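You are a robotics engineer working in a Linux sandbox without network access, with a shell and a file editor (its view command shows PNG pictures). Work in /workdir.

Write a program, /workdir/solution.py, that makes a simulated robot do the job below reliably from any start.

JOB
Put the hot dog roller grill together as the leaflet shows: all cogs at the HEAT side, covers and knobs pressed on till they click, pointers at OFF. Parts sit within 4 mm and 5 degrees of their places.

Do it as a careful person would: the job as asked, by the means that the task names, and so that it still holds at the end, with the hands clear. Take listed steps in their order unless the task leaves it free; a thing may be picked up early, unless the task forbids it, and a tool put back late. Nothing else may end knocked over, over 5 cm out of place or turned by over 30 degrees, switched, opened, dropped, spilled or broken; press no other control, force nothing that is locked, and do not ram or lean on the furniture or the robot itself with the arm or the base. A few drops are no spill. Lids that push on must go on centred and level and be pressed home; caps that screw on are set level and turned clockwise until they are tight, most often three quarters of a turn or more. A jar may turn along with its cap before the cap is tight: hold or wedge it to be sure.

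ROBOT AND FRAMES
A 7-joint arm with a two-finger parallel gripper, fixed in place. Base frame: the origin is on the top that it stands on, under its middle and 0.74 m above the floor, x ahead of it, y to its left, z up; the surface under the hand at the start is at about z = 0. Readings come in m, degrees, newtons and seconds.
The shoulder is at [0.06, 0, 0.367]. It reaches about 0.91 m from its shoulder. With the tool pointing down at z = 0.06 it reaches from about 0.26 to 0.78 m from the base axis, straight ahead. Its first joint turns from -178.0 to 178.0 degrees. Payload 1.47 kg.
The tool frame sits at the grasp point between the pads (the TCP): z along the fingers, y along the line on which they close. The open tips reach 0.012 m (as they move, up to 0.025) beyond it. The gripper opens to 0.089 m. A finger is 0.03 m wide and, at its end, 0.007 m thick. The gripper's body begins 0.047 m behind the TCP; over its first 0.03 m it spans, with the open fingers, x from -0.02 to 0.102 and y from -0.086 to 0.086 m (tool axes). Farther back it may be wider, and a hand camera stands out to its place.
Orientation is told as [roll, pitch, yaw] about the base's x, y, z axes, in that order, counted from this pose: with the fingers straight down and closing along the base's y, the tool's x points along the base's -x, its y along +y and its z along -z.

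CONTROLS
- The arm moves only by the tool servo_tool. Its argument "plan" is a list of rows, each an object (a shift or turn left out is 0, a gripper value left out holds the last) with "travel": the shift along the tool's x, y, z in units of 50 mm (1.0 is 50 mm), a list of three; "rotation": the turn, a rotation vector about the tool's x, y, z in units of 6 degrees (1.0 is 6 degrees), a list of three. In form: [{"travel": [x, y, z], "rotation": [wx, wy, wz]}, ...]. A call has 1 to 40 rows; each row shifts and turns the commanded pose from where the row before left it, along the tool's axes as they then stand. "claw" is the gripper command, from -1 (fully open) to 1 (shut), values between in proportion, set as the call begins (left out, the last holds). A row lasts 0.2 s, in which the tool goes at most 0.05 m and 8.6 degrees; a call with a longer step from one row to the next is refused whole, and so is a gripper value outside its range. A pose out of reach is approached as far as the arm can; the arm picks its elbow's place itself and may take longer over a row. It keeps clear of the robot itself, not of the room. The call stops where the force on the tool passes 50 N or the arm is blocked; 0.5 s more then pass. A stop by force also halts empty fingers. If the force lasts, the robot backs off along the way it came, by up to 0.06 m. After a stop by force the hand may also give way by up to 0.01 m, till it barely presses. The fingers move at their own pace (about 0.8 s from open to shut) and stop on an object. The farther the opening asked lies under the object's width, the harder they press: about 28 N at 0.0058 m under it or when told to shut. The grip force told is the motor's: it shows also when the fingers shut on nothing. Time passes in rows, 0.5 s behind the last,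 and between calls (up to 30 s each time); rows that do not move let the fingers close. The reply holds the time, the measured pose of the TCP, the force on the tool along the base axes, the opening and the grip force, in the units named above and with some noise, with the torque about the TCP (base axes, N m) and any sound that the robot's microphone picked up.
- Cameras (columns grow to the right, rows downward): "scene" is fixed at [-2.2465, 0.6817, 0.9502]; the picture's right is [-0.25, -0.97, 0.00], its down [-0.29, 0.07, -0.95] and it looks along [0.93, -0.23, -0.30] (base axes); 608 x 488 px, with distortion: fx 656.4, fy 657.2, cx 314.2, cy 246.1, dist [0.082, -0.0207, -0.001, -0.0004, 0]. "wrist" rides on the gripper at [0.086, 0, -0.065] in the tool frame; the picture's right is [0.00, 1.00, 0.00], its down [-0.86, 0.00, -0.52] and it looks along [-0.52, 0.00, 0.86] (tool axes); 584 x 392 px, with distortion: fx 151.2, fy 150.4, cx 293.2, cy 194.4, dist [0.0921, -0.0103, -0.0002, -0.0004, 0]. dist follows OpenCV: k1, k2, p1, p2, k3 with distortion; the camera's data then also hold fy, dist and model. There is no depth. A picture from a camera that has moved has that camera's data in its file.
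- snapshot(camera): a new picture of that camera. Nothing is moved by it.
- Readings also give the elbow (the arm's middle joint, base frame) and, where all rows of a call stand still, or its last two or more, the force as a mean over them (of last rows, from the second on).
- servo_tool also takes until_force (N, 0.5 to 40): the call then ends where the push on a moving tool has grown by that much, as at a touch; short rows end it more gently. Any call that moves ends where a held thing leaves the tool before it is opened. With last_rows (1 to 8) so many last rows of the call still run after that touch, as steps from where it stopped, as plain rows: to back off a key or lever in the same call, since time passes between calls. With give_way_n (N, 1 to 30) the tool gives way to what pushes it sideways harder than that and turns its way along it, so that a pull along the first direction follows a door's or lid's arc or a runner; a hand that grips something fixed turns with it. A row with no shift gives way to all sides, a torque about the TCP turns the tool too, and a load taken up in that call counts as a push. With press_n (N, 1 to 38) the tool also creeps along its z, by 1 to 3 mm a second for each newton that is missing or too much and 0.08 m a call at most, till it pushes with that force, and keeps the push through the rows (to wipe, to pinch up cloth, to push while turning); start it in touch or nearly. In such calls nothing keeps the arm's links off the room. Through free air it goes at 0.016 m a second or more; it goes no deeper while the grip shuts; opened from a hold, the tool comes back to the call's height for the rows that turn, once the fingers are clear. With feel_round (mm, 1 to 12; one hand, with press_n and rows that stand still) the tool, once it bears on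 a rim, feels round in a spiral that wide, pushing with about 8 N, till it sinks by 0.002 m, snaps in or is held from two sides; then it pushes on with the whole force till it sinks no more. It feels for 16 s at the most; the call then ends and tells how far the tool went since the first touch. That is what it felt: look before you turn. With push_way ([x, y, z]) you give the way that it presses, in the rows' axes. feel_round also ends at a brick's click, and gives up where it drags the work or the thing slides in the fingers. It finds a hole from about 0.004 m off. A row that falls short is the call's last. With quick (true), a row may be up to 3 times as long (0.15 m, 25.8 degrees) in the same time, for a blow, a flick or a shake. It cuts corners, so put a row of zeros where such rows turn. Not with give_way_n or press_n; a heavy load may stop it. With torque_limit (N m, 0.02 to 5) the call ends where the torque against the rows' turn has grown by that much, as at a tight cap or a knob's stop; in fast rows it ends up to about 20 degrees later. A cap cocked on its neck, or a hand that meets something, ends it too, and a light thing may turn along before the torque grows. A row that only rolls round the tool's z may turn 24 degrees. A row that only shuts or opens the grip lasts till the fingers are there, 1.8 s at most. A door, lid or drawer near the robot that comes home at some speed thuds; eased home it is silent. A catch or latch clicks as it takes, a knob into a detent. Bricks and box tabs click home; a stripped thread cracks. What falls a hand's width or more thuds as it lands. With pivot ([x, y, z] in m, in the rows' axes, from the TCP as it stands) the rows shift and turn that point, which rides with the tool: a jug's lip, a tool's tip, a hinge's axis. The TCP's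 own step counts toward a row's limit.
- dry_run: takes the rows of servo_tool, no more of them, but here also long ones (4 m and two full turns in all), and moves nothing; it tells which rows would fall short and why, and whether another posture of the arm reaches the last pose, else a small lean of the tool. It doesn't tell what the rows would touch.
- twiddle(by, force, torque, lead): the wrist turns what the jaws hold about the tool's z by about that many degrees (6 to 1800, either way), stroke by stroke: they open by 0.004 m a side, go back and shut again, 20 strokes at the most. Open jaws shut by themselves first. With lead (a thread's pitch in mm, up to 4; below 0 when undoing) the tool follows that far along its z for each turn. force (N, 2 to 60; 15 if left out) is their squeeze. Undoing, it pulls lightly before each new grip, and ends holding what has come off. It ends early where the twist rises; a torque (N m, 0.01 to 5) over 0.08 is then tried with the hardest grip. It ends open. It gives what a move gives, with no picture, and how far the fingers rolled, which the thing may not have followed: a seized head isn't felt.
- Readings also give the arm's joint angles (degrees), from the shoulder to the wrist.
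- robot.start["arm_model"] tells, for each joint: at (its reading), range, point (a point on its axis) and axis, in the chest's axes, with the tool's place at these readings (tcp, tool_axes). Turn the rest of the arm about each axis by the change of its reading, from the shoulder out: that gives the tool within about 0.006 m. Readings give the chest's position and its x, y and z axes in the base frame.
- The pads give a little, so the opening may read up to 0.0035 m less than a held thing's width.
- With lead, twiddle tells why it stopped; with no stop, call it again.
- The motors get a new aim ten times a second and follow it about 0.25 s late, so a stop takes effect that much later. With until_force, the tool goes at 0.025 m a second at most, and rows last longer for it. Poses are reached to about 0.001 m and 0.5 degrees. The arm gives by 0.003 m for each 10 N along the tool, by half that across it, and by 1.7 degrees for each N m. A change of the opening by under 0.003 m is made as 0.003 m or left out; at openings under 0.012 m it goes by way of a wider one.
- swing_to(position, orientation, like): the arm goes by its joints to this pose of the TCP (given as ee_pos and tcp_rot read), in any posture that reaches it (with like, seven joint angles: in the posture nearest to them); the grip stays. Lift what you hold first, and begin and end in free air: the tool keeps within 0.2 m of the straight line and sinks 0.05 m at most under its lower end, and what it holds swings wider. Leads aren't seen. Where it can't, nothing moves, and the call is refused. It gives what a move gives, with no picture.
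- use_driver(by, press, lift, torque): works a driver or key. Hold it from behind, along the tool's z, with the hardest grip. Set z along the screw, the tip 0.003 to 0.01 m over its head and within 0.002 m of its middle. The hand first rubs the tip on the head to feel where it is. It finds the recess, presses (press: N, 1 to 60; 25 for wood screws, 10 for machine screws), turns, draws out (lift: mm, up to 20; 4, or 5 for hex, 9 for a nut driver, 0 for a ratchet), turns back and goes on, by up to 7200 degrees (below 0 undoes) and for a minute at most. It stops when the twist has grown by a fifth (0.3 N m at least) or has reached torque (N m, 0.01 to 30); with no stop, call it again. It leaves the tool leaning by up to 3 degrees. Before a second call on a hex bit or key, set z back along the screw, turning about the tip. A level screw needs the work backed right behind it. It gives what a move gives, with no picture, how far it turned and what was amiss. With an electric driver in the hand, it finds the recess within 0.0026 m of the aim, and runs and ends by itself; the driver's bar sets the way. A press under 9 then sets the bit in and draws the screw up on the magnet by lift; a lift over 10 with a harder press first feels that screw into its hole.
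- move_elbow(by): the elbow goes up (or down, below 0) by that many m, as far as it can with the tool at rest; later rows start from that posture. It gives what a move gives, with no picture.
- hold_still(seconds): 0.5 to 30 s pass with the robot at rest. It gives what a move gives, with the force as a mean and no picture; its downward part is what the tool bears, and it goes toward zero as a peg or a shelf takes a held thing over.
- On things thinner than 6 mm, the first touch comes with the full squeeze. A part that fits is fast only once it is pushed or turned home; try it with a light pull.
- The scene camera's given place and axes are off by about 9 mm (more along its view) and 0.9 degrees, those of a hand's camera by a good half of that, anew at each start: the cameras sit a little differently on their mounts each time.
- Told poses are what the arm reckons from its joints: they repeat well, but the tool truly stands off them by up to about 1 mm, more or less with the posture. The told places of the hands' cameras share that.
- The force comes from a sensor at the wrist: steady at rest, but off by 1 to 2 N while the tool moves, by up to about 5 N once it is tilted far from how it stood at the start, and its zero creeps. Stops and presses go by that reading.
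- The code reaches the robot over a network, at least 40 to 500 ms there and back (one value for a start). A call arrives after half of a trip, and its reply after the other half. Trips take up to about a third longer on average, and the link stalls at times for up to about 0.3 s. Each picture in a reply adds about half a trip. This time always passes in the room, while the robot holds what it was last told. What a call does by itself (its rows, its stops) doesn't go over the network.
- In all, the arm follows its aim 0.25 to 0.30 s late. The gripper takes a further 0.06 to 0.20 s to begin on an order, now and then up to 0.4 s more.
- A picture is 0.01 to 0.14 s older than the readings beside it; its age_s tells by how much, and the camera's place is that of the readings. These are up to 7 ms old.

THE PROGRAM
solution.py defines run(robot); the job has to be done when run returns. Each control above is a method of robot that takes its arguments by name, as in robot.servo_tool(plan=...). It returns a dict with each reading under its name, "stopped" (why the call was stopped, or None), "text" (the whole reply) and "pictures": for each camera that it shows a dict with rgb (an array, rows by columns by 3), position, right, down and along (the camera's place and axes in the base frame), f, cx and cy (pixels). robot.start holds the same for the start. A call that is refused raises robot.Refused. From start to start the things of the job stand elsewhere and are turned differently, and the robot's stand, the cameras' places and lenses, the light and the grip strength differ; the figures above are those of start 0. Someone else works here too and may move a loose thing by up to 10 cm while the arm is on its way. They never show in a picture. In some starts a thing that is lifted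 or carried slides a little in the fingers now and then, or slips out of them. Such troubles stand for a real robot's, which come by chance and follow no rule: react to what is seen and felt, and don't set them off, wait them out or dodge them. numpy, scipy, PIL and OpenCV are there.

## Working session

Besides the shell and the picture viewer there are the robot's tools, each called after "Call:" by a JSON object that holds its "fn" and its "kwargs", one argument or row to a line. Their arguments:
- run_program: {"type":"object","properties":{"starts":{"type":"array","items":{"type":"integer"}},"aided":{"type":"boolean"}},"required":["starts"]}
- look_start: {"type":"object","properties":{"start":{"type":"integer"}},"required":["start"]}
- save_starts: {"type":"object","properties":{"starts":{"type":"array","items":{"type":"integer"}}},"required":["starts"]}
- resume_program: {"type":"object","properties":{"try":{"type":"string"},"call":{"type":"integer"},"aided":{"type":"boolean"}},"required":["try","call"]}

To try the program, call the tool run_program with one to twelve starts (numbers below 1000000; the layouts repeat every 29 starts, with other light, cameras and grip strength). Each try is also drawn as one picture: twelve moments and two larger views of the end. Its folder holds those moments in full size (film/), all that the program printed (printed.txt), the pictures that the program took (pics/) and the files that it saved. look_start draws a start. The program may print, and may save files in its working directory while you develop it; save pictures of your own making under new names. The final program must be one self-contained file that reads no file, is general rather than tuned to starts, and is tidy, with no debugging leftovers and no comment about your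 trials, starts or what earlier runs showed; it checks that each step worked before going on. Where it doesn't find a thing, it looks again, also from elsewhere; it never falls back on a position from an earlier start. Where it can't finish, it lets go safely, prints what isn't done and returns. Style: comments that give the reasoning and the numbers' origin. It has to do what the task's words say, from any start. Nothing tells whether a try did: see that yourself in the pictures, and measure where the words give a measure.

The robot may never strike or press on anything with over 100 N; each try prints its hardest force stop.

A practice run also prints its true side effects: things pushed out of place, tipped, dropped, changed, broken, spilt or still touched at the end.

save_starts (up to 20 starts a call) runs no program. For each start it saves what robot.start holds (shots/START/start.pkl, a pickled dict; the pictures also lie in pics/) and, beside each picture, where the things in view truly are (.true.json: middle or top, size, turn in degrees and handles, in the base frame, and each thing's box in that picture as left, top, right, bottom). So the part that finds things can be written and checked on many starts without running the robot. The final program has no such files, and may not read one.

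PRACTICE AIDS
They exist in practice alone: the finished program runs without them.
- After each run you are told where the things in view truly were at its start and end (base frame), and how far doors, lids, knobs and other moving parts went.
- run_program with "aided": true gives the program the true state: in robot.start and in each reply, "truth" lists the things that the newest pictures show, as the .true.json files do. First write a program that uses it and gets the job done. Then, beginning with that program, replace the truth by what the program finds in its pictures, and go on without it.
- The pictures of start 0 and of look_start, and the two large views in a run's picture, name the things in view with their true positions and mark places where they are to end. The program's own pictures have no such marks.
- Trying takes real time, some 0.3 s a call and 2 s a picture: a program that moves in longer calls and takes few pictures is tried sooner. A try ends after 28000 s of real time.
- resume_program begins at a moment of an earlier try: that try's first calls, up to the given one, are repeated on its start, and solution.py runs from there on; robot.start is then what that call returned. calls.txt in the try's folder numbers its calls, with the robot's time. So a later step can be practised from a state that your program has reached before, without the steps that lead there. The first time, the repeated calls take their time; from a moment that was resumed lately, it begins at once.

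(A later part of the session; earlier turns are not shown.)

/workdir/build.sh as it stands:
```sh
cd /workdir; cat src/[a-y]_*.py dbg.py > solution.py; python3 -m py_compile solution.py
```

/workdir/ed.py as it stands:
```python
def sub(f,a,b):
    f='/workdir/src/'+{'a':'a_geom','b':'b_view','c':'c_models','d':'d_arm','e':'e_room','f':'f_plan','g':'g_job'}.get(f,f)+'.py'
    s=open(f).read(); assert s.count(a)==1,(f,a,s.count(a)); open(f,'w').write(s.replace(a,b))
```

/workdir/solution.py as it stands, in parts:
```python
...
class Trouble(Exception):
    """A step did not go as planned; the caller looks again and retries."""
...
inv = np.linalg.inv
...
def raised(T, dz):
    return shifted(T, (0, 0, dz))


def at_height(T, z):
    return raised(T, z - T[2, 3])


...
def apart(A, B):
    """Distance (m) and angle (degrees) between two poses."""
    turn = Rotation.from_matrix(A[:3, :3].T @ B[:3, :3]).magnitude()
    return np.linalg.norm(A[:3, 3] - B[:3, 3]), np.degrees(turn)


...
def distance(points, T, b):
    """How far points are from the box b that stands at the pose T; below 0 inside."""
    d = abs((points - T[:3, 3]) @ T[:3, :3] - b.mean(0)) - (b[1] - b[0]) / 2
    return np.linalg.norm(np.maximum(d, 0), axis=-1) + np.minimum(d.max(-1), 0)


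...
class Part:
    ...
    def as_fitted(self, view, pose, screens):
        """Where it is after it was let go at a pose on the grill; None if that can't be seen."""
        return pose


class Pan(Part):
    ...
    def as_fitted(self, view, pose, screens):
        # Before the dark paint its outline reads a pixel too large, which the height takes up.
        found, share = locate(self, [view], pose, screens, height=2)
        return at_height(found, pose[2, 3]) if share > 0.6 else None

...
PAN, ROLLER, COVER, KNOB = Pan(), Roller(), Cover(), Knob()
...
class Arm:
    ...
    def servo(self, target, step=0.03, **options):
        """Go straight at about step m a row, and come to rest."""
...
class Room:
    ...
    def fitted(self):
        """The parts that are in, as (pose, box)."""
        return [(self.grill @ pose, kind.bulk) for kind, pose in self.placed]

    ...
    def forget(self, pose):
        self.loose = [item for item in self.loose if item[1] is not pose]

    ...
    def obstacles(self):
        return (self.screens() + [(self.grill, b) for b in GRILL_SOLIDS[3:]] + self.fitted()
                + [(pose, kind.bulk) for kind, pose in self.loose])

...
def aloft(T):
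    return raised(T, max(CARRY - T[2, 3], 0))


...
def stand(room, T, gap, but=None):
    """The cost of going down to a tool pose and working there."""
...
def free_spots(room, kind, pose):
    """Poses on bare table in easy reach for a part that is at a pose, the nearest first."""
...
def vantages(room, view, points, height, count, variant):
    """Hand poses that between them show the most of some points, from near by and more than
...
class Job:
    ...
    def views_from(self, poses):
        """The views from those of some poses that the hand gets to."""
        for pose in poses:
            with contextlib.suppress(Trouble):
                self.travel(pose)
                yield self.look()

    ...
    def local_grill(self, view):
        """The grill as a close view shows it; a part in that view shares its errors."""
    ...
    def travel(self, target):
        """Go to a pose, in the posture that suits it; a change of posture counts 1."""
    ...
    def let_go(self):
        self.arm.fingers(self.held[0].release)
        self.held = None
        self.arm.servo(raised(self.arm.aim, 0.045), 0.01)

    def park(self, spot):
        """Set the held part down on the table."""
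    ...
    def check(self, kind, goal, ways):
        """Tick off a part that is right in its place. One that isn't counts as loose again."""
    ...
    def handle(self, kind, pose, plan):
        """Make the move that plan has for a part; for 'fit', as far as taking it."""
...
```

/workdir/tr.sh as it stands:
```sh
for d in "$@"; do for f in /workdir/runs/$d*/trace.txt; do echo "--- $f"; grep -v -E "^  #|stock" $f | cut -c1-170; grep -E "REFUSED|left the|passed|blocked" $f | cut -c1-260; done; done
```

```bash
cd /workdir && cat src/a_geom.py src/b_view.py
```

```text
import collections
import contextlib
import copy
import functools
import itertools
import operator

import cv2
import numpy as np
from scipy.ndimage import gaussian_filter, gaussian_filter1d, map_coordinates
from scipy.optimize import least_squares
from scipy.spatial.transform import Rotation

MM = 0.001
first, second = operator.itemgetter(0), operator.itemgetter(1)


class Trouble(Exception):
    """A step did not go as planned; the caller looks again and retries."""


# ---------------------------------------------------------------- frames

def frame(x=0.0, y=0.0, z=0.0, yaw=0.0):
    """A 4 x 4 pose: a shift (m) and a turn about z (degrees)."""
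    return nudge([x, y, z, 0, 0, np.radians(yaw)])


def nudge(v):
    """A 4 x 4 pose from a shift (m) and a rotation vector (rad)."""
    T = np.eye(4)
    T[:3, :3] = Rotation.from_rotvec(v[3:]).as_matrix()
    T[:3, 3] = v[:3]
    return T


def tilt(about_x=0.0, about_y=0.0):
    return nudge([0, 0, 0, np.radians(about_x), np.radians(about_y), 0])


def apply(T, points):
    """Points moved by a pose, or by each of a stack of poses."""
    shift = T[:3, 3] if T.ndim == 2 else T[:, None, :3, 3]
    return np.asarray(points, float) @ T[..., :3, :3].swapaxes(-1, -2) + shift


inv = np.linalg.inv


def shifted(T, by):
    """A pose shifted along the base's axes."""
    T = T.copy()
    T[:3, 3] += by
    return T


def raised(T, dz):
    return shifted(T, (0, 0, dz))


def at_height(T, z):
    return raised(T, z - T[2, 3])


def heading(v):
    return np.degrees(np.arctan2(v[1], v[0]))


def apart(A, B):
    """Distance (m) and angle (degrees) between two poses."""
    turn = Rotation.from_matrix(A[:3, :3].T @ B[:3, :3]).magnitude()
    return np.linalg.norm(A[:3, 3] - B[:3, 3]), np.degrees(turn)


def box(xs, ys, zs):
    """Lower and upper corner (m) of a box whose ranges are given in mm."""
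    return np.sort(np.array([xs, ys, zs], float).T, axis=0) * MM


def corners(b):
    return np.array(list(itertools.product(*b.T)))


def filled(b, spacing):
    """A grid of points through a box, its faces included."""
    return np.array(list(itertools.product(
        *[np.linspace(lo, hi, int((hi - lo) / spacing) + 2) for lo, hi in b.T])))


def ring(radius, z, x=0.0, y=0.0, n=32):
    """Corners (m) of a level circle given in mm, counter-clockwise from above."""
    a = np.arange(n) * 2 * np.pi / n
    return np.c_[x + radius * np.cos(a), y + radius * np.sin(a), np.full(n, z)] * MM


def distance(points, T, b):
    """How far points are from the box b that stands at the pose T; below 0 inside."""
    d = abs((points - T[:3, 3]) @ T[:3, :3] - b.mean(0)) - (b[1] - b[0]) / 2
    return np.linalg.norm(np.maximum(d, 0), axis=-1) + np.minimum(d.max(-1), 0)


def crosses(start, ends, b):
    """Which lines from start to ends pass through the box b."""
    d = ends - start
    d = np.where(np.abs(d) < 1e-9, 1e-9, d)
    t0, t1 = (b[0] - start) / d, (b[1] - start) / d
    enter, leave = np.minimum(t0, t1).max(-1), np.maximum(t0, t1).min(-1)
    return (enter < leave) & (enter < 1) & (leave > 0)


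# ---------------------------------------------------------------- pictures

def hand_boxes(gap):
    """Boxes (tool frame) that hold all of the hand that the wrist camera can see."""
    half = gap / 2 / MM
    parts = [box((-40, 30), (-90, 90), (-200, -40))]
    for s in (-1, 1):
        parts.append(box((-18, 18), (s * (half - 1.5), s * (half + 15)), (-45, 28)))
        parts.append(box((-15, 15), (s * (half - 1.5), s * (half + 45)), (-60, -12)))
    return parts


def sample(image, uv):
    """An image's values at a table of pixels."""
    return cv2.remap(image, uv.astype(np.float32), None, cv2.INTER_LINEAR)


class View:
    """A wrist picture with its lens, and the hand's state when it was taken."""

    def __init__(self, picture, tool, gap, mount):
        self.rgb = picture['rgb'].astype(np.float32)
        axes = np.array([picture['right'], picture['down'], picture['along']], float).T
        self.told = np.eye(4)
        self.told[:3, :3] = Rotation.from_matrix(axes).as_matrix()
        self.told[:3, 3] = picture['position']
        self.focal = np.array([picture['f'], picture['fy']])
        self.centre = np.array([picture['cx'], picture['cy']])
        self.dist = picture['dist']
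        self.tool, self.gap = tool, gap
        self.mount = mount      # the mount's error; all views share this one array
        r, g, b = self.rgb.transpose(2, 0, 1)
        # Red paint is dark in green; black plastic is dark in red; steel has none of the
        # tint of the table or the paint, in light or in shade. Before an unknown background
        # any change of colour counts.
        self.channels = {'green': g, 'red': r, 'tint': 250 * np.log((r + g + 16) / (2 * b + 16)),
                         'any': 18 * np.sqrt(self.rgb)}
        self.slopes = {}

    @property
    def eye(self):
        return self.told @ self.mount

    def imagined(self, tool):
        """The same camera with the hand at another pose, to tell what it would see."""
        other = copy.copy(self)
        other.tool, other.told = tool, tool @ inv(self.tool) @ self.told
        return other

    def lens(self, q):
        """Pixels of points in the camera's frame; far off the picture if out of view."""
        depth = np.maximum(q[..., 2], 1e-4)
        x, y = q[..., 0] / depth, q[..., 1] / depth
        r2 = x * x + y * y
        k1, k2, p1, p2 = self.dist[:4]
        g = 1 + k1 * r2 + k2 * r2 * r2
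        uv = np.stack([x * g + 2 * p1 * x * y + p2 * (r2 + 2 * x * x),
                       y * g + p1 * (r2 + 2 * y * y) + 2 * p2 * x * y], -1)
        return np.where(r2[..., None] < 5, uv * self.focal + self.centre, -1000.0)

    def pixels(self, points):
        return self.lens(apply(inv(self.eye), points))

    def read(self, channel, points):
        uv = self.pixels(points)
        return map_coordinates(self.channels[channel], [uv[..., 1], uv[..., 0]], order=1)

    def steepness(self, channel, uv, normal):
        """How fast a channel rises along normals at pixels; for 'any', how much faster the
        colour changes along them than across."""
        if channel not in self.slopes:
            gy, gx = np.gradient(cv2.GaussianBlur(self.channels[channel], (0, 0), 1.3), axis=(0, 1))
            self.slopes[channel] = np.dstack([gx, gy] if gx.ndim == 2 else
                                             [(a * b).mean(2) for a, b in ((gx, gx), (gx, gy), (gy, gy))])
        slope = sample(self.slopes[channel], uv)
        if channel != 'any':
            return (slope * normal).sum(-1)
        x, y = normal.T
        along, across = (np.sqrt(abs((slope * np.c_[a * a, 2 * a * b, b * b]).sum(-1))) for a, b in ((x, y), (y, -x)))
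        return along - 2 * across

    def sees(self, points, screens=(), margin=3):
        """Which points are in the picture and behind neither the hand nor a (pose, box)."""
        uv = self.pixels(points)
        size = np.array(self.rgb.shape[1::-1])
        seen = ((uv > margin) & (uv < size - 1 - margin)).all(-1)
        for T, b in [(self.tool, b) for b in hand_boxes(self.gap)] + list(screens):
            back = inv(T)
            seen &= ~crosses(apply(back, self.eye[:3, 3]), apply(back, points), b)
        return seen


def outline(points, to_camera):
    """The silhouette of a convex solid, as edges with the solid on their dark side."""
    q = apply(to_camera, points)
    flat = (q[:, :2] / np.maximum(q[:, 2:], 1e-3)).astype(np.float32)
    return loop(points[cv2.convexHull(flat, clockwise=True, returnPoints=False)[:, 0]])


def loop(points):
    return np.stack([points, np.roll(points, -1, 0)], 1)


def edge_points(edges, spacing):
    """Evenly spread points on edges (n x 2 x 3), and the edges' directions there."""
    along = edges[:, 1] - edges[:, 0]
    length = np.linalg.norm(along, axis=1)
    ends = np.cumsum(length)
    s = np.arange(spacing / 2, ends[-1], spacing)
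    i = np.searchsorted(ends, s)
    way = along[i] / length[i, None]
    return edges[i, 1] - way * (ends[i] - s)[:, None], way


def visible_edges(view, model, pose, screens):
    """For each group of a model's edges its channel, the points that the view shows
    (in the model's frame) and their normals in the picture, from dark to light.

    A model maps the pose in the camera's frame to groups of (channel, edges,
    spacing of the points, boxes of its own that can hide them).
    """
    M = inv(view.eye) @ pose
    for channel, edges, spacing, own in model(M):
        P, way = edge_points(edges, spacing)
        keep = view.sees(apply(pose, P), [(pose, b) for b in own] + list(screens))
        if keep.any():
            P, way = P[keep], way[keep]
            along = view.lens(apply(M, P + 1e-5 * way)) - view.lens(apply(M, P))
            yield channel, P, along[:, ::-1] * [-1, 1] / np.linalg.norm(along, axis=1)[:, None]


def find_edges(view, channel, uv, normal, reach):
    """For each pixel the offset along its normal to the next step from dark to light."""
    s = np.arange(-reach - 2, reach + 2.01, 0.5)
    side = normal[:, ::-1] * [1, -1]
    at = (uv[:, None, None] + s[:, None, None] * normal[:, None, None]
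          + np.array([-1, 0, 1])[:, None] * side[:, None, None])
    profile = np.array([map_coordinates(plane, [at[..., 1], at[..., 0]], order=1, mode='nearest').mean(-1)
                        for plane in np.moveaxis(np.atleast_3d(view.channels[channel]), 2, 0)])
    slope = 2 * gaussian_filter1d(profile, 1.3, axis=2, order=1, mode='nearest')
    slope = np.sqrt(np.mean(slope ** 2, 0)) if channel == 'any' else slope[0]
    peak = (slope >= np.roll(slope, 1, 1)) & (slope > np.roll(slope, -1, 1)) & (abs(s) <= reach)
    merit = np.where(peak, np.sqrt(np.maximum(slope, 0)) * np.exp(-(s / reach) ** 2), 0)
    k = np.clip(merit.argmax(1), 1, len(s) - 2)
    rows = np.arange(len(k))
    a, b, c = slope[rows, k - 1], slope[rows, k], slope[rows, k + 1]
    offset = s[k] + 0.25 * (a - c) / np.minimum(a - 2 * b + c, -1e-6)
    # Grain makes slopes of about 2 levels a pixel; from 15 on an edge counts in full.
    weight = np.clip((b - 3) / 12, 0, 1) * (merit.max(1) > 0)
    return np.where(weight > 0, offset, 0), weight


def measure(view, model, pose, reach, screens):
    """Edge offsets (px) of a model in a view, their weights, and their derivatives
    by a nudge of the thing (6) and of the camera's mount (6)."""
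    M = inv(view.eye) @ pose
    for channel, P, normal in visible_edges(view, model, pose, screens):
        Q = apply(M, P)
        uv = view.lens(Q)
        offset, weight = find_edges(view, channel, uv, normal, reach)
        J = np.stack([((view.lens(Q + e) - uv) * normal).sum(1)
                      for e in 1e-5 * np.eye(3)], -1) / 1e-5
        own = J @ M[:3, :3]
        yield np.c_[offset, weight, own, np.cross(P, own), -J, -np.cross(Q, J)]


def fit(views, model, pose, spread, reaches=(3, 2, 1.5), screens=(), axes=None, calibrate=False):
    """Settle a model on the edges in some views.

    spread tells how far the pose may be off along and about its own axes, or those
    of the frame axes (mm, degrees; 0 holds it fixed). With calibrate the camera's
    mount is fitted too.
    Returns the pose and the share of the visible edges that lie where they should.
    """
    sigma = np.r_[spread, [10, 10, 10, 1, 1, 1] if calibrate else np.zeros(6)]
    sigma = np.diag(sigma * np.tile(np.repeat([MM, np.radians(1)], 3), 2))
    if axes is not None:
        R, p = (inv(pose) @ axes)[:3, :3], (inv(pose) @ axes)[:3, 3]
        sigma[:6] = np.block([[R, np.cross(p, R.T).T], [0 * R, R]]) @ sigma[:6]
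    moved = np.zeros(12)        # in units of sigma
    for reach in reaches:
        m = np.vstack([np.zeros((0, 14))] + [rows for v in views for rows in measure(v, model, pose, reach, screens)])
        if len(m) < 12:
            return pose, 0.0
        offset, weight, A = m[:, 0], m[:, 1], m[:, 2:] @ sigma
        step = np.zeros(12)
        for scale in np.geomspace(reach / 2, 0.5, 6):
            # Neighbouring points share their errors, so each counts as if 1 px unsure.
            w = weight / (1 + ((offset - A @ step) / scale) ** 2)
            step = np.linalg.solve(A.T @ (A * w[:, None]) + np.eye(12),
                                   A.T @ (w * offset) - moved)
        moved += step
        pose = pose @ nudge(sigma[:6] @ step)
        if calibrate:
            views[0].mount[:] = views[0].mount @ nudge(sigma[6:] @ step)
    return pose, np.mean((weight > 0.1) & (abs(offset - A @ step) < 0.9))


def search(views, model, pose, ranges, screens=(), axes=None):
    """The pose on a grid round the given one whose edges match the pictures best, and its score.

    ranges maps an axis (0 to 5) of the pose, or of the frame axes, to (reach, step)
    in mm or degrees.
    """
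    axes = pose if axes is None else axes
    steps = [np.arange(-ranges[k][0], ranges[k][0] + 1e-6, ranges[k][1]) if k in ranges
             else [0.0] for k in range(6)]
    grid = np.array(list(itertools.product(*steps)))
    turns = Rotation.from_rotvec(grid[:, 3:], degrees=True).as_matrix()
    score = np.zeros(len(grid))
    for view in views:
        M = inv(view.eye) @ axes
        for channel, P, normal in visible_edges(view, model, pose, screens):
            P, normal = apply(inv(axes) @ pose, P[::2]), normal[::2]
            uv = view.lens(apply(M, P @ turns.transpose(0, 2, 1) + grid[:, None, :3] * MM))
            score += np.sqrt(np.clip(view.steepness(channel, uv, normal) - 1, 0, 16)).sum(1)
    best = grid[score.argmax()]
    return axes @ nudge(np.r_[best[:3] * MM, np.radians(best[3:])]) @ inv(axes) @ pose, score.max()


# ---------------------------------------------------------------- maps of the table

def ramp(value, zero, one):
    return np.clip((value - zero) / (one - zero), 0, 1)


def hues(view):
    """Log ratios red to green and green to blue; shade and exposure leave them alone."""
    logs = np.log(cv2.GaussianBlur(view.rgb, (0, 0), 0.7) + 8)
    return logs[..., 0] - logs[..., 1], logs[..., 1] - logs[..., 2]


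def table_hue(views):
    """The hue of the table in this light: that of the yellowest fifth of the pixels."""
    a, b = np.hstack([np.reshape(hues(v), (2, -1)) for v in views])
    yellow = b - abs(a - 0.15)
    most = yellow > np.percentile(yellow, 80)
    return np.median(a[most]), np.median(b[most])


class Ground:
    """A square map of a level plane, merged from views. Each cell tells from 0 to 1
    how solid (unlike the table), red and dark it looks, and whether any view shows
    bare table there, in light or in shade, or plain table of its very hue."""

    def __init__(self, views, hue, middle, half, z=0.014, cell=0.004, screens=()):
        s = np.arange(-half, half, cell)
        self.cell, self.origin = cell, np.asarray(middle[:2]) - half
        x, y = np.meshgrid(middle[0] + s, middle[1] + s, indexing='ij')
        self.points = np.dstack([x, y, np.full_like(x, z)])
        self.bare, self.plain = np.zeros((2,) + x.shape, bool)
        total, sums = np.zeros(x.shape), np.zeros((3,) + x.shape)
        for view in views:
            uv = view.pixels(self.points)
            seen = uv[..., 0] > 0
            seen[seen] = view.sees(self.points[seen], screens)
            classes = sample(self.classify(view, hue), uv).transpose(2, 0, 1)
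            self.bare |= seen & (classes[0] < 0.3)
            self.plain |= seen & (classes[0] < 0.3) & (classes[3] > 0.5)
            # Near views are the sharpest and the least slanted.
            weight = seen / np.linalg.norm(self.points - view.eye[:3, 3], axis=-1) ** 8
            total += weight
            sums += weight * classes[:3]
        self.seen = total > 0
        self.solid, self.red, self.dark = sums / np.maximum(total, 1e-9)

    @staticmethod
    def classify(view, hue):
        # Grey things lie about 0.42 under the table in green to blue, a wooden wall 0.2 or
        # more, and the paint over 0.6 above it in red to green. Shadows keep 40 % of the
        # table's brightness.
        a, b = hues(view)
        yellow = ramp(b - hue[1], -0.3, -0.15) * ramp(a - hue[0], 0.45, 0.25)
        bright = view.channels['red'] / np.average(view.channels['red'], weights=yellow + 1e-6)
        return np.dstack([1 - yellow * ramp(bright, 0.22, 0.35), ramp(a - hue[0], 0.25, 0.6),
                          ramp(bright, 0.6, 0.35), b - hue[1] - abs(a - hue[0]) > -0.12]).astype(np.float32)

    def read(self, layer, points):
        cells = (np.asarray(points)[..., :2] - self.origin) / self.cell
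        return map_coordinates(layer, np.moveaxis(cells, -1, 0), order=1, mode='nearest')

    def match(self, layer, length, width, yaws, count):
        """The best places (x, y, yaw) for a rectangle (m) that is filled in a layer,
        with that layer empty round it."""
        n = int((np.hypot(length, width) / 2 + 0.025) / self.cell)
        offsets = np.dstack([*np.mgrid[-n:n + 1, -n:n + 1], np.zeros((2 * n + 1,) * 2)]) * self.cell

        def outside(points, T):
            return (abs(apply(inv(T), points)[..., :2]) - [length / 2, width / 2]).max(-1)

        layer = np.where(self.seen, layer, 0.3).astype(np.float32)
        scores = []
        for yaw in yaws:
            d = outside(offsets, frame(yaw=yaw))
            core, band = 1.0 * (d < -0.003), 1.0 * ((d > 0.005) & (d < 0.018))
            scores.append(cv2.filter2D(layer, -1, core / core.sum() - band / band.sum()))
        best, which = np.max(scores, 0), np.argmax(scores, 0)
        places = []
        while len(places) < count and best.max() > 0.15:
            at = np.unravel_index(best.argmax(), best.shape)
            places.append((*self.points[at][:2], yaws[which[at]]))
            best[outside(self.points, frame(*places[-1][:2], 0, places[-1][2])) < 0.01] = 0
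        return places


def black_spots(views, hue, middle, screens, known, backdrops):
    """Points in the black things within 26 cm of a place, the plainest first: cells that look
    black in all views, lie in no known (pose, box), and are seen before no black backdrop."""
    shape = (105, 105, 32)
    grid = np.moveaxis(np.indices(shape), 0, -1) * 0.005 + [middle[0] - 0.26, middle[1] - 0.26, 0.007]
    black, count = np.ones(shape), np.zeros(shape)
    for view in views:
        solid, red, dark, _ = Ground.classify(view, hue).transpose(2, 0, 1)
        seen = black > 0
        seen[seen] = view.sees(grid[seen], screens)
        at = view.pixels(grid[seen]).T[::-1]
        black[seen] = np.minimum(black[seen], map_coordinates(solid * dark * (1 - red), at, order=1))
        seen &= black > 0
        count[seen] += view.sees(3 * grid[seen] - 2 * view.eye[:3, 3], backdrops)
    left = (black > 0) & (count >= 2)
    left[left] = np.min([distance(grid[left], T, b) for T, b in known], 0) > 0.003
    # Parts are thin; what is black all round is a shadow or a view of the stand.
    black = gaussian_filter(left * black * count, 1) - 2 * gaussian_filter(left * black * count, (4, 4, 1))
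    spots = []
    while len(spots) < 8 and black.max() > 0.15:
        spots.append(grid[np.unravel_index(black.argmax(), shape)])
        black[np.linalg.norm(grid - spots[-1], axis=-1) < 0.035] = 0
    return spots
```

```bash
cd /workdir && cp -r src src_v8 && cat > p1.py <<'EOF'
from ed import sub
sub('f','''    return bare.all() and all(distance(patch, *o).min() > 0 for o in room.obstacles() if o[0] is not but)
''','''    patch = np.vstack([patch, patch + [0, 0, 0.075]])       # nor under the stand's plate
    return bare.all() and all(distance(patch, *o).min() > 0 for o in room.obstacles() if o[0] is not but)
''')
sub('g','''range(0, 360, 45), (0.02, 0.05)):''','''range(0, 360, 45), (0.02, 0.05, 0.08, 0.11)):''')
sub('g','''        for view in self.views_from([aloft(self.arm.aim)] + vantages(room, self.view, marks, 0.19, 2, self.surveys)):
            place = self.local_grill(view) @ goal
            pose = kind.as_fitted(view, place, room.fitted())
            if pose is not None:
                return place, pose
''','''        for view in self.views_from([aloft(self.arm.aim)] + vantages(room, self.view, marks, 0.19, 2, self.surveys)):
            with contextlib.suppress(Trouble):
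                place = self.local_grill(view) @ goal
                pose = kind.as_fitted(view, place, room.fitted())
                if pose is not None:
                    return place, pose
''')
sub('g','''(0.003, 3.8)))''','''(0.003, 3.3)))''')
sub('g','''        room.loose.append((kind, pose))
        if kind is COVER and down:''','''        room.loose.append((kind, pose))
        self.rejected = pose
        if kind is COVER and down:''')
sub('g','''        self.lost = None        # where a part was lost last
''','''        self.lost = None        # where a part was lost last
        self.rejected = None    # the pose of the last part that did not pass its check
''')
sub('g','''        kind, grip = self.held
        for spot in free_spots(self.room, kind, self.arm.tool @ grip):
            if stand(self.room, raised(spot, 0.01) @ inv(grip), kind.release) < 8:
                return self.park(spot)
        raise Trouble('there is no room to set it down')
''','''        """Set the held part down at one of the nearest free spots, or else right where it is."""
        arm, room = self.arm, self.room
        kind, grip = self.held
        spots = (spot for spot in free_spots(room, kind, arm.tool @ grip)
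                 if stand(room, raised(spot, 0.01) @ inv(grip), kind.release) < 8)
        for spot in itertools.islice(spots, 3):
            try:
                return self.park(spot)
            except Trouble:
                if not (self.held and arm.width):
                    raise
        arm.servo(at_height(arm.aim, 0.02), 0.004, until_force=4)
        self.focus = self.lost = arm.tool @ grip
        room.loose.append((kind, self.lost))
        room.failures.append(arm.aim)
        self.let_go()
''')
sub('g','''        with contextlib.suppress(Trouble, arm.robot.Refused):
            if self.held and arm.width:
                arm.servo(at_height(arm.aim, 0.02), 0.005, until_force=4)
                self.let_go()
            self.held = None
''','''        with contextlib.suppress(Trouble, arm.robot.Refused):
            self.held = None
''')
sub('g','''        move = self.handle(kind, pose, functools.partial(next_move, room, kind, ways=ways))
''','''        there = [end for _, _, end in ways if False]
        move = self.handle(kind, pose, functools.partial(next_move, room, kind, ways=ways))
''')
sub('g','''        there = [end for _, _, end in ways if False]
''','''        if pose is not self.rejected and any(within(pose @ like, room.grill @ goal, 0.004, 4)
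                                             for like in kind.likenesses):
            # It was in its place when something else went wrong, or it has fallen there.
            _, grasp, end = ways[0]
            self.focus = room.grill
            self.travel(aloft(room.grill @ end @ grasp))
            room.forget(pose)
            return self.check(kind, goal, ways)
''')
sub('a','''def box(xs, ys, zs):''','''def within(A, B, metres, degrees):
    return bool(np.all(np.less(apart(A, B), (metres, degrees))))


def box(xs, ys, zs):''')
sub('f','''if np.all(np.less(apart(F, T), (0.015, 8))))''','''if within(F, T, 0.015, 8))''')
sub('g','''if np.any(np.greater(apart(grill, room.grill), (0.002, 0.7))):''','''if not within(grill, room.grill, 0.002, 0.7):''')
sub('g','''if np.any(np.greater(apart(arm.tool, target), (0.005, 2))):''','''if not within(arm.tool, target, 0.005, 2):''')
sub('g','''if np.any(np.greater(apart(arm.aim, raised(pose @ move.grasp, 0.1)), (0.03, 20))):''','''if not within(arm.aim, raised(pose @ move.grasp, 0.1), 0.03, 20):''')
sub('g','''np.all(np.less(apart(pose, place), (0.003, 3.3)))''','''within(pose, place, 0.003, 3.3)''')
EOF
python3 p1.py && sh build.sh && grep -n "np.less\|np.greater" solution.py; sh tr.sh 050_start221 | sed -n 1,30p
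```

```text
76:    return bool(np.all(np.less(apart(A, B), (metres, degrees))))
--- /workdir/runs/050_start221/trace.txt
== drip pan 1
first 0.8227146814404432
grill [0.3037 0.2142] -92.8 0.92 [-3.3  3.7 -1.5] [ 0.1  -0.29  0.  ]
  refind [0.5 0.3 0. ] 0.1 1.0 0.94 TRUE[-0.8 -0.6 0.0] yaw0.3 tilt0
  plan fit [0.27 -22.34 0.03 84.94 0.00 0.00] [0.29 47.97 0.08 -39.20 0.00 0.00]
  refind [ 0. -0.  0.] 0.0 1.0 0.5 TRUE[-17.5 49.8 0.0] yaw-2.7 tilt0
  refind [-14.8   6.3   0. ] 1.8 1.0 0.16 TRUE[-1.4 43.5 0.0] yaw-4.5 tilt0
Trouble with the drip pan: it is not where it was seen.
== drip pan 1
  survey False [(0.23, -43.0, 80.0), (0.23, -31.0, -10.0), (0.23, -19.0, 80.0), (0.23, -7.0, -100.0)]
  refind [0.9 0.1 0. ] -0.1 1.0 0.97 TRUE[-0.9 -0.2 0.0] yaw-0.4 tilt0
  plan fit [0.23 -28.48 0.03 81.12 0.00 0.00] [0.29 47.97 0.08 -39.20 0.00 0.00]
  refind [-0.2  0.1  0. ] 0.3 1.0 0.88 TRUE[-0.7 -0.3 0.0] yaw-0.7 tilt0
  grip [-0.5  0.   0. ] [ 0. -0.  0.] 0.67 TRUE[1.1 -0.2 1.5] yaw-0.5 tilt1
Trouble with the drip pan: the way is blocked.
== drip pan 1
Trouble with the drip pan: the way is blocked.
== drip pan 1
Trouble with the drip pan: the way is blocked.
== drip pan 1
Trouble with the drip pan: the way is blocked.
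== drip pan 1
Trouble with the drip pan: the way is blocked.
== drip pan 1
Trouble with the drip pan: there is no room to set it down.
== drip pan 1
Trouble with the drip pan: there is no room to set it down.
== drip pan 1
Trouble with the drip pan: there is no room to set it down.
```

Call:
{"fn": "run_program", "kwargs": {
  "starts": [219,221,226,227,228,230,231,233,237,238,240,244],
  "aided": true
}}

```text
start 219: the program ran to its end; ended at 832 s after 408 calls; force stops 0; side effects: none; picture: runs/051_start219/film.png
truly, at the start (base frame, m): roller grill middle [0.28, 0.256, 0.055], turned -94.0 degrees; drip pan middle [0.22, 0.01, 0.009], turned -90.0 degrees; roller middle [0.268, 0.68, 0.024], turned -23.0 degrees; roller middle [0.25, 0.636, 0.024], turned 157.0 degrees; roller middle [0.232, 0.594, 0.024], turned -23.0 degrees; roller middle [0.214, 0.55, 0.024], turned -23.0 degrees; roller middle [0.195, 0.506, 0.024], turned 157.0 degrees; bearing cover middle [0.355, -0.058, 0.008], turned -8.0 degrees; control knob middle [0.146, -0.235, 0.01], turned -86.0 degrees; bearing cover middle [0.412, -0.015, 0.008], turned 0.0 degrees; control knob middle [0.275, -0.155, 0.01], turned -102.0 degrees; grill leaflet middle [0.542, 0.27, 0.133], turned -90.0 degrees
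truly, at the end (base frame, m): roller grill middle [0.279, 0.256, 0.055], turned -93.0 degrees; drip pan middle [0.308, 0.254, 0.059], turned 87.0 degrees; roller middle [0.237, 0.259, 0.086], turned -93.0 degrees; roller middle [0.273, 0.255, 0.086], turned -93.0 degrees; roller middle [0.309, 0.254, 0.086], turned -93.0 degrees; roller middle [0.345, 0.251, 0.086], turned -93.0 degrees; roller middle [0.381, 0.25, 0.086], turned -93.0 degrees; bearing cover middle [0.316, 0.373, 0.108], turned 87.0 degrees; control knob middle [0.166, 0.177, 0.06], turned -95.0 degrees; bearing cover middle [0.302, 0.134, 0.108], turned 86.0 degrees; control knob middle [0.176, 0.347, 0.06], turned -94.0 degrees; grill leaflet middle [0.542, 0.27, 0.133], turned -90.0 degrees; drying cradle middle [0.232, 0.595, 0.012], turned -113.0 degrees

start 221: the program ran to its end; ended at 794 s after 387 calls; force stops 0; side effects: none; picture: runs/051_start221/film.png
truly, at the start (base frame, m): roller grill middle [0.304, 0.214, 0.055], turned -93.0 degrees; drip pan middle [0.237, -0.081, 0.009], turned -107.0 degrees; roller middle [0.263, 0.627, 0.024], turned -19.0 degrees; roller middle [0.248, 0.581, 0.024], turned 161.0 degrees; roller middle [0.233, 0.538, 0.024], turned -19.0 degrees; roller middle [0.218, 0.493, 0.024], turned -19.0 degrees; roller middle [0.202, 0.448, 0.024], turned 161.0 degrees; bearing cover middle [0.393, -0.06, 0.008], turned -6.0 degrees; control knob middle [0.182, -0.276, 0.01], turned -145.0 degrees; bearing cover middle [0.489, -0.101, 0.008], turned -4.0 degrees; control knob middle [0.25, -0.252, 0.01], turned -103.0 degrees; grill leaflet middle [0.58, 0.265, 0.133], turned -90.0 degrees
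truly, at the end (base frame, m): roller grill middle [0.304, 0.214, 0.055], turned -93.0 degrees; drip pan middle [0.334, 0.213, 0.059], turned 87.0 degrees; roller middle [0.37, 0.21, 0.086], turned -93.0 degrees; roller middle [0.298, 0.214, 0.086], turned -93.0 degrees; roller middle [0.262, 0.215, 0.086], turned -93.0 degrees; roller middle [0.335, 0.212, 0.086], turned -93.0 degrees; roller middle [0.406, 0.208, 0.086], turned -93.0 degrees; bearing cover middle [0.328, 0.093, 0.108], turned 87.0 degrees; control knob middle [0.192, 0.135, 0.06], turned -93.0 degrees; bearing cover middle [0.34, 0.332, 0.108], turned 87.0 degrees; control knob middle [0.201, 0.304, 0.06], turned -93.0 degrees; grill leaflet middle [0.58, 0.265, 0.133], turned -90.0 degrees; drying cradle middle [0.232, 0.536, 0.012], turned -109.0 degrees

start 226: the program ran to its end; ended at 777 s after 383 calls; force stops 0; side effects: none; picture: runs/051_start226/film.png
truly, at the start (base frame, m): roller grill middle [0.421, 0.047, 0.055], turned -50.0 degrees; drip pan middle [0.509, -0.217, 0.009], turned -50.0 degrees; roller middle [0.176, 0.366, 0.024], turned 32.0 degrees; roller middle [0.201, 0.325, 0.024], turned -148.0 degrees; roller middle [0.226, 0.286, 0.024], turned 32.0 degrees; roller middle [0.25, 0.246, 0.024], turned 32.0 degrees; roller middle [0.276, 0.205, 0.024], turned -148.0 degrees; bearing cover middle [0.687, -0.137, 0.008], turned 46.0 degrees; control knob middle [0.586, -0.357, 0.01], turned -93.0 degrees; bearing cover middle [0.841, -0.097, 0.008], turned 120.0 degrees; control knob middle [0.669, -0.243, 0.01], turned 87.0 degrees
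truly, at the end (base frame, m): roller grill middle [0.421, 0.047, 0.055], turned -50.0 degrees; drip pan middle [0.444, 0.066, 0.059], turned -50.0 degrees; roller middle [0.5, 0.112, 0.086], turned -50.0 degrees; roller middle [0.417, 0.042, 0.086], turned -50.0 degrees; roller middle [0.445, 0.066, 0.086], turned -50.0 degrees; roller middle [0.472, 0.089, 0.086], turned -50.0 degrees; roller middle [0.389, 0.019, 0.086], turned -50.0 degrees; bearing cover middle [0.367, 0.158, 0.108], turned 130.0 degrees; control knob middle [0.283, 0.043, 0.06], turned -50.0 degrees; bearing cover middle [0.521, -0.026, 0.108], turned 130.0 degrees; control knob middle [0.393, -0.088, 0.06], turned -50.0 degrees; grill leaflet middle [0.599, 0.239, 0.133], turned -44.0 degrees; drying cradle middle [0.225, 0.287, 0.012], turned -58.0 degrees

start 227: the program ran to its end; ended at 934 s after 530 calls; force stops 0; side effects: none; picture: runs/051_start227/film.png
truly, at the start (base frame, m): roller grill middle [0.393, 0.031, 0.055], turned -136.0 degrees; drip pan middle [0.533, -0.218, 0.009], turned -34.0 degrees; roller middle [0.112, 0.308, 0.024], turned 55.0 degrees; roller middle [0.151, 0.28, 0.024], turned -125.0 degrees; roller middle [0.189, 0.253, 0.024], turned 55.0 degrees; roller middle [0.227, 0.226, 0.024], turned 55.0 degrees; roller middle [0.266, 0.198, 0.024], turned -125.0 degrees; bearing cover middle [0.662, -0.153, 0.008], turned 49.0 degrees; control knob middle [0.592, -0.353, 0.01], turned -132.0 degrees; bearing cover middle [0.82, -0.048, 0.008], turned -131.0 degrees; control knob middle [0.68, -0.312, 0.01], turned -177.0 degrees; grill leaflet middle [0.6, 0.206, 0.133], turned -47.0 degrees; drying cradle middle [0.189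, 0.253, 0.012], turned -35.0 degrees
truly, at the end (base frame, m): roller grill middle [0.393, 0.031, 0.055], turned -136.0 degrees; drip pan middle [0.414, 0.01, 0.059], turned 44.0 degrees; roller middle [0.389, 0.035, 0.086], turned -136.0 degrees; roller middle [0.364, 0.061, 0.086], turned -136.0 degrees; roller middle [0.44, -0.016, 0.086], turned -136.0 degrees; roller middle [0.415, 0.01, 0.086], turned -136.0 degrees; roller middle [0.465, -0.042, 0.086], turned -136.0 degrees; bearing cover middle [0.5, 0.094, 0.108], turned 44.0 degrees; control knob middle [0.379, 0.168, 0.06], turned -135.0 degrees; bearing cover middle [0.329, -0.074, 0.108], turned 44.0 degrees; control knob middle [0.257, 0.049, 0.06], turned -136.0 degrees; grill leaflet middle [0.6, 0.206, 0.133], turned -47.0 degrees; drying cradle middle [0.186, 0.255, 0.012], turned -36.0 degrees

start 228: the program ran to its end; ended at 739 s after 393 calls; force stops 0; side effects: none; picture: runs/051_start228/film.png
truly, at the start (base frame, m): roller grill middle [0.392, 0.018, 0.055], turned -43.0 degrees; drip pan middle [0.572, -0.257, 0.009], turned -145.0 degrees; roller middle [0.157, 0.351, 0.024], turned 23.0 degrees; roller middle [0.175, 0.307, 0.024], turned -157.0 degrees; roller middle [0.194, 0.265, 0.024], turned 23.0 degrees; roller middle [0.212, 0.221, 0.024], turned 23.0 degrees; roller middle [0.231, 0.177, 0.024], turned -157.0 degrees; bearing cover middle [0.661, -0.129, 0.008], turned -127.0 degrees; control knob middle [0.668, -0.375, 0.01], turned 157.0 degrees; bearing cover middle [0.829, -0.029, 0.008], turned 48.0 degrees; control knob middle [0.786, -0.289, 0.01], turned -1.0 degrees; grill leaflet middle [0.607, 0.22, 0.133], turned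 -45.0 degrees; drying cradle middle [0.194, 0.264, 0.012], turned -67.0 degrees
truly, at the end (base frame, m): roller grill middle [0.392, 0.018, 0.055], turned -43.0 degrees; drip pan middle [0.412, 0.039, 0.059], turned -133.0 degrees; roller middle [0.462, 0.093, 0.086], turned -43.0 degrees; roller middle [0.438, 0.066, 0.086], turned -43.0 degrees; roller middle [0.412, 0.039, 0.086], turned -43.0 degrees; roller middle [0.388, 0.014, 0.086], turned -43.0 degrees; roller middle [0.364, -0.014, 0.086], turned -43.0 degrees; bearing cover middle [0.324, 0.121, 0.108], turned -43.0 degrees; control knob middle [0.256, -0.004, 0.06], turned -42.0 degrees; bearing cover middle [0.5, -0.042, 0.108], turned 137.0 degrees; control knob middle [0.38, -0.119, 0.06], turned -40.0 degrees; grill leaflet middle [0.607, 0.22, 0.133], turned -45.0 degrees; drying cradle middle [0.195, 0.263, 0.012], turned -67.0 degrees

start 230: the program ran to its end; ended at 718 s after 400 calls; force stops 0; side effects: none; picture: runs/051_start230/film.png
truly, at the start (base frame, m): roller grill middle [0.277, -0.2, 0.055], turned -92.0 degrees; drip pan middle [0.227, -0.454, 0.009], turned -94.0 degrees; roller middle [0.327, 0.197, 0.024], turned -26.0 degrees; roller middle [0.306, 0.154, 0.024], turned 154.0 degrees; roller middle [0.285, 0.113, 0.024], turned -26.0 degrees; roller middle [0.265, 0.07, 0.024], turned -26.0 degrees; roller middle [0.244, 0.027, 0.024], turned 154.0 degrees; bearing cover middle [0.355, -0.491, 0.008], turned -2.0 degrees; control knob middle [0.056, -0.5, 0.01], turned -150.0 degrees; bearing cover middle [0.412, -0.465, 0.008], turned 0.0 degrees; control knob middle [0.317, -0.656, 0.01], turned -115.0 degrees; grill leaflet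 middle [0.544, -0.176, 0.133], turned -89.0 degrees; drying cradle middle [0.285, 0.112, 0.012], turned -116.0 degrees
truly, at the end (base frame, m): roller grill middle [0.277, -0.2, 0.055], turned -92.0 degrees; drip pan middle [0.307, -0.202, 0.059], turned -92.0 degrees; roller middle [0.379, -0.204, 0.086], turned -92.0 degrees; roller middle [0.343, -0.202, 0.086], turned -92.0 degrees; roller middle [0.271, -0.2, 0.086], turned -92.0 degrees; roller middle [0.308, -0.202, 0.086], turned -92.0 degrees; roller middle [0.235, -0.2, 0.086], turned -92.0 degrees; bearing cover middle [0.311, -0.081, 0.108], turned 88.0 degrees; control knob middle [0.172, -0.112, 0.06], turned -91.0 degrees; bearing cover middle [0.303, -0.321, 0.108], turned 88.0 degrees; control knob middle [0.166, -0.282, 0.06], turned -92.0 degrees; grill leaflet middle [0.544, -0.176, 0.133], turned -89.0 degrees; drying cradle middle [0.285, 0.112, 0.012], turned -116.0 degrees

start 231: the program ran to its end; ended at 1348 s after 772 calls; force stops 0; side effects: none; picture: runs/051_start231/film.png
truly, at the start (base frame, m): roller grill middle [0.278, -0.262, 0.055], turned -91.0 degrees; drip pan middle [0.214, -0.561, 0.009], turned -11.0 degrees; roller middle [0.269, 0.113, 0.024], turned 1.0 degrees; roller middle [0.27, 0.065, 0.024], turned -179.0 degrees; roller middle [0.271, 0.019, 0.024], turned 1.0 degrees; roller middle [0.272, -0.028, 0.024], turned 1.0 degrees; roller middle [0.273, -0.076, 0.024], turned -179.0 degrees; bearing cover middle [0.359, -0.566, 0.008], turned 0.0 degrees; control knob middle [-0.019, -0.662, 0.01], turned 14.0 degrees; bearing cover middle [0.412, -0.565, 0.008], turned 0.0 degrees; control knob middle [0.327, -0.739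, 0.01], turned 164.0 degrees
truly, at the end (base frame, m): roller grill middle [0.278, -0.262, 0.055], turned -91.0 degrees; drip pan middle [0.308, -0.264, 0.059], turned -1.0 degrees; roller middle [0.38, -0.266, 0.086], turned -91.0 degrees; roller middle [0.272, -0.263, 0.086], turned -91.0 degrees; roller middle [0.308, -0.264, 0.086], turned -91.0 degrees; roller middle [0.344, -0.264, 0.086], turned -91.0 degrees; roller middle [0.236, -0.262, 0.086], turned -91.0 degrees; bearing cover middle [0.311, -0.143, 0.108], turned 88.0 degrees; control knob middle [-0.019, -0.662, 0.01], turned 14.0 degrees; bearing cover middle [0.203, -0.531, 0.008], turned 60.0 degrees; control knob middle [0.327, -0.739, 0.01], turned 164.0 degrees; grill leaflet middle [0.542, -0.367, 0.133], turned -90.0 degrees; drying cradle middle [0.27, 0.017, 0.012], turned -88.0 degrees

start 233: the program ran to its end; ended at 720 s after 418 calls; force stops 0; side effects: none; picture: runs/051_start233/film.png
truly, at the start (base frame, m): roller grill middle [0.27, -0.219, 0.055], turned -86.0 degrees; drip pan middle [0.166, -0.487, 0.009], turned -120.0 degrees; roller middle [0.292, 0.185, 0.024], turned -14.0 degrees; roller middle [0.281, 0.138, 0.024], turned 166.0 degrees; roller middle [0.27, 0.093, 0.024], turned -14.0 degrees; roller middle [0.259, 0.048, 0.024], turned -14.0 degrees; roller middle [0.248, 0.001, 0.024], turned 166.0 degrees; bearing cover middle [0.361, -0.506, 0.008], turned -3.0 degrees; control knob middle [0.202, -0.69, 0.01], turned 106.0 degrees; bearing cover middle [0.433, -0.532, 0.008], turned -6.0 degrees; control knob middle [0.387, -0.692, 0.01], turned -138.0 degrees; grill leaflet middle [0.537, -0.183, 0.133], turned -91.0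 degrees
truly, at the end (base frame, m): roller grill middle [0.27, -0.22, 0.055], turned -86.0 degrees; drip pan middle [0.3, -0.217, 0.059], turned -86.0 degrees; roller middle [0.372, -0.213, 0.086], turned -86.0 degrees; roller middle [0.3, -0.218, 0.086], turned -86.0 degrees; roller middle [0.336, -0.216, 0.086], turned -86.0 degrees; roller middle [0.264, -0.22, 0.086], turned -86.0 degrees; roller middle [0.228, -0.223, 0.086], turned -86.0 degrees; bearing cover middle [0.292, -0.098, 0.108], turned 94.0 degrees; control knob middle [0.157, -0.141, 0.06], turned -86.0 degrees; bearing cover middle [0.308, -0.337, 0.108], turned 93.0 degrees; control knob middle [0.168, -0.311, 0.06], turned -86.0 degrees; grill leaflet middle [0.537, -0.183, 0.133], turned -91.0 degrees; drying cradle middle [0.271, 0.097, 0.012], turned -103.0 degrees

start 237: the program ran to its end; ended at 777 s after 458 calls; force stops 0; side effects: none; picture: runs/051_start237/film.png
truly, at the start (base frame, m): roller grill middle [0.31, -0.095, 0.055], turned -87.0 degrees; drip pan middle [0.27, -0.34, 0.009], turned -90.0 degrees; roller middle [0.215, 0.339, 0.024], turned 16.0 degrees; roller middle [0.228, 0.293, 0.024], turned -164.0 degrees; roller middle [0.241, 0.248, 0.024], turned 16.0 degrees; roller middle [0.254, 0.203, 0.024], turned 16.0 degrees; roller middle [0.267, 0.157, 0.024], turned -164.0 degrees; bearing cover middle [0.395, -0.373, 0.008], turned 2.0 degrees; control knob middle [0.06, -0.423, 0.01], turned 155.0 degrees; bearing cover middle [0.487, -0.409, 0.008], turned 21.0 degrees; control knob middle [0.331, -0.508, 0.01], turned -144.0 degrees
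truly, at the end (base frame, m): roller grill middle [0.31, -0.095, 0.055], turned -87.0 degrees; drip pan middle [0.34, -0.093, 0.059], turned 93.0 degrees; roller middle [0.412, -0.09, 0.086], turned -87.0 degrees; roller middle [0.268, -0.098, 0.086], turned -87.0 degrees; roller middle [0.304, -0.096, 0.086], turned -87.0 degrees; roller middle [0.34, -0.094, 0.086], turned -87.0 degrees; roller middle [0.377, -0.093, 0.086], turned -87.0 degrees; bearing cover middle [0.346, -0.214, 0.108], turned 93.0 degrees; control knob middle [0.198, -0.016, 0.06], turned -87.0 degrees; bearing cover middle [0.334, 0.026, 0.108], turned 93.0 degrees; control knob middle [0.206, -0.186, 0.06], turned -88.0 degrees; grill leaflet middle [0.592, -0.08, 0.133], turned -90.0 degrees; drying cradle middle [0.241, 0.249, 0.012], turned -74.0 degrees

start 238: the program ran to its end; ended at 722 s after 415 calls; force stops 0; side effects: none; picture: runs/051_start238/film.png
truly, at the start (base frame, m): roller grill middle [0.286, 0.023, 0.055], turned -84.0 degrees; drip pan middle [0.139, -0.254, 0.009], turned -102.0 degrees; roller middle [0.294, 0.409, 0.024], turned 2.0 degrees; roller middle [0.296, 0.361, 0.024], turned -178.0 degrees; roller middle [0.298, 0.315, 0.024], turned 2.0 degrees; roller middle [0.3, 0.268, 0.024], turned 2.0 degrees; roller middle [0.302, 0.22, 0.024], turned -178.0 degrees; bearing cover middle [0.322, -0.25, 0.008], turned -26.0 degrees; control knob middle [0.185, -0.398, 0.01], turned -46.0 degrees; bearing cover middle [0.453, -0.322, 0.008], turned 23.0 degrees; drying cradle middle [0.298, 0.314, 0.012], turned -88.0 degrees; grill leaflet middle [0.58, 0.074, 0.133], turned -86.0 degrees
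truly, at the end (base frame, m): roller grill middle [0.286, 0.023, 0.055], turned -84.0 degrees; drip pan middle [0.316, 0.026, 0.059], turned -83.0 degrees; roller middle [0.388, 0.034, 0.086], turned -84.0 degrees; roller middle [0.352, 0.029, 0.086], turned -84.0 degrees; roller middle [0.316, 0.028, 0.086], turned -84.0 degrees; roller middle [0.281, 0.023, 0.086], turned -84.0 degrees; roller middle [0.244, 0.017, 0.086], turned -83.0 degrees; bearing cover middle [0.329, -0.093, 0.108], turned 96.0 degrees; control knob middle [0.169, 0.095, 0.06], turned -82.0 degrees; bearing cover middle [0.302, 0.146, 0.108], turned 97.0 degrees; control knob middle [0.188, -0.074, 0.06], turned -83.0 degrees; grill leaflet middle [0.58, 0.074, 0.133], turned -86.0 degrees; drying cradle middle [0.298, 0.311, 0.012], turned -88.0 degrees

start 240: the program ran to its end; ended at 743 s after 389 calls; force stops 0; side effects: none; picture: runs/051_start240/film.png
truly, at the start (base frame, m): roller grill middle [0.302, -0.177, 0.055], turned -92.0 degrees; drip pan middle [0.176, -0.446, 0.009], turned -91.0 degrees; roller middle [0.264, 0.229, 0.024], turned 21.0 degrees; roller middle [0.282, 0.184, 0.024], turned -159.0 degrees; roller middle [0.298, 0.141, 0.024], turned 21.0 degrees; roller middle [0.316, 0.097, 0.024], turned 21.0 degrees; roller middle [0.333, 0.053, 0.024], turned -159.0 degrees; bearing cover middle [0.316, -0.451, 0.008], turned 12.0 degrees; control knob middle [0.374, -0.686, 0.01], turned 94.0 degrees; bearing cover middle [0.496, -0.494, 0.008], turned 69.0 degrees; control knob middle [0.204, -0.588, 0.01], turned 9.0 degrees
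truly, at the end (base frame, m): roller grill middle [0.302, -0.177, 0.055], turned -92.0 degrees; drip pan middle [0.333, -0.178, 0.059], turned -91.0 degrees; roller middle [0.369, -0.179, 0.086], turned -92.0 degrees; roller middle [0.405, -0.181, 0.086], turned -92.0 degrees; roller middle [0.333, -0.178, 0.086], turned -92.0 degrees; roller middle [0.296, -0.178, 0.086], turned -92.0 degrees; roller middle [0.26, -0.177, 0.086], turned -92.0 degrees; bearing cover middle [0.336, -0.058, 0.108], turned 89.0 degrees; control knob middle [0.192, -0.259, 0.06], turned -92.0 degrees; bearing cover middle [0.329, -0.298, 0.108], turned 88.0 degrees; control knob middle [0.197, -0.089, 0.06], turned -92.0 degrees; grill leaflet middle [0.568, -0.165, 0.133], turned -90.0 degrees; drying cradle middle [0.299, 0.14, 0.012], turned -69.0 degrees

start 244: the program ran to its end; ended at 951 s after 425 calls; force stops 0; side effects: none; picture: runs/051_start244/film.png
truly, at the start (base frame, m): roller grill middle [0.28, 0.117, 0.055], turned -91.0 degrees; drip pan middle [0.2, -0.135, 0.009], turned 97.0 degrees; roller middle [0.226, 0.512, 0.024], turned 8.0 degrees; roller middle [0.233, 0.464, 0.024], turned -172.0 degrees; roller middle [0.239, 0.419, 0.024], turned 8.0 degrees; roller middle [0.246, 0.372, 0.024], turned 8.0 degrees; roller middle [0.253, 0.325, 0.024], turned -172.0 degrees; bearing cover middle [0.367, -0.14, 0.008], turned -17.0 degrees; bearing cover middle [0.54, -0.243, 0.008], turned 93.0 degrees; control knob middle [0.285, -0.297, 0.01], turned -163.0 degrees; drying cradle middle [0.24, 0.418, 0.012], turned -82.0 degrees; grill leaflet middle [0.559, 0.241, 0.133], turned -90.0 degrees
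truly, at the end (base frame, m): roller grill middle [0.28, 0.117, 0.055], turned -91.0 degrees; drip pan middle [0.31, 0.117, 0.059], turned 179.0 degrees; roller middle [0.382, 0.115, 0.086], turned -91.0 degrees; roller middle [0.346, 0.115, 0.086], turned -91.0 degrees; roller middle [0.31, 0.117, 0.086], turned -91.0 degrees; roller middle [0.274, 0.119, 0.086], turned -91.0 degrees; roller middle [0.237, 0.118, 0.086], turned -91.0 degrees; bearing cover middle [0.307, -0.003, 0.108], turned 89.0 degrees; control knob middle [0.174, 0.205, 0.06], turned -92.0 degrees; bearing cover middle [0.313, 0.237, 0.108], turned 89.0 degrees; control knob middle [0.17, 0.035, 0.06], turned -92.0 degrees; grill leaflet middle [0.559, 0.241, 0.133], turned -90.0 degrees; drying cradle middle [0.24, 0.416, 0.012], turned -82.0 degrees
```

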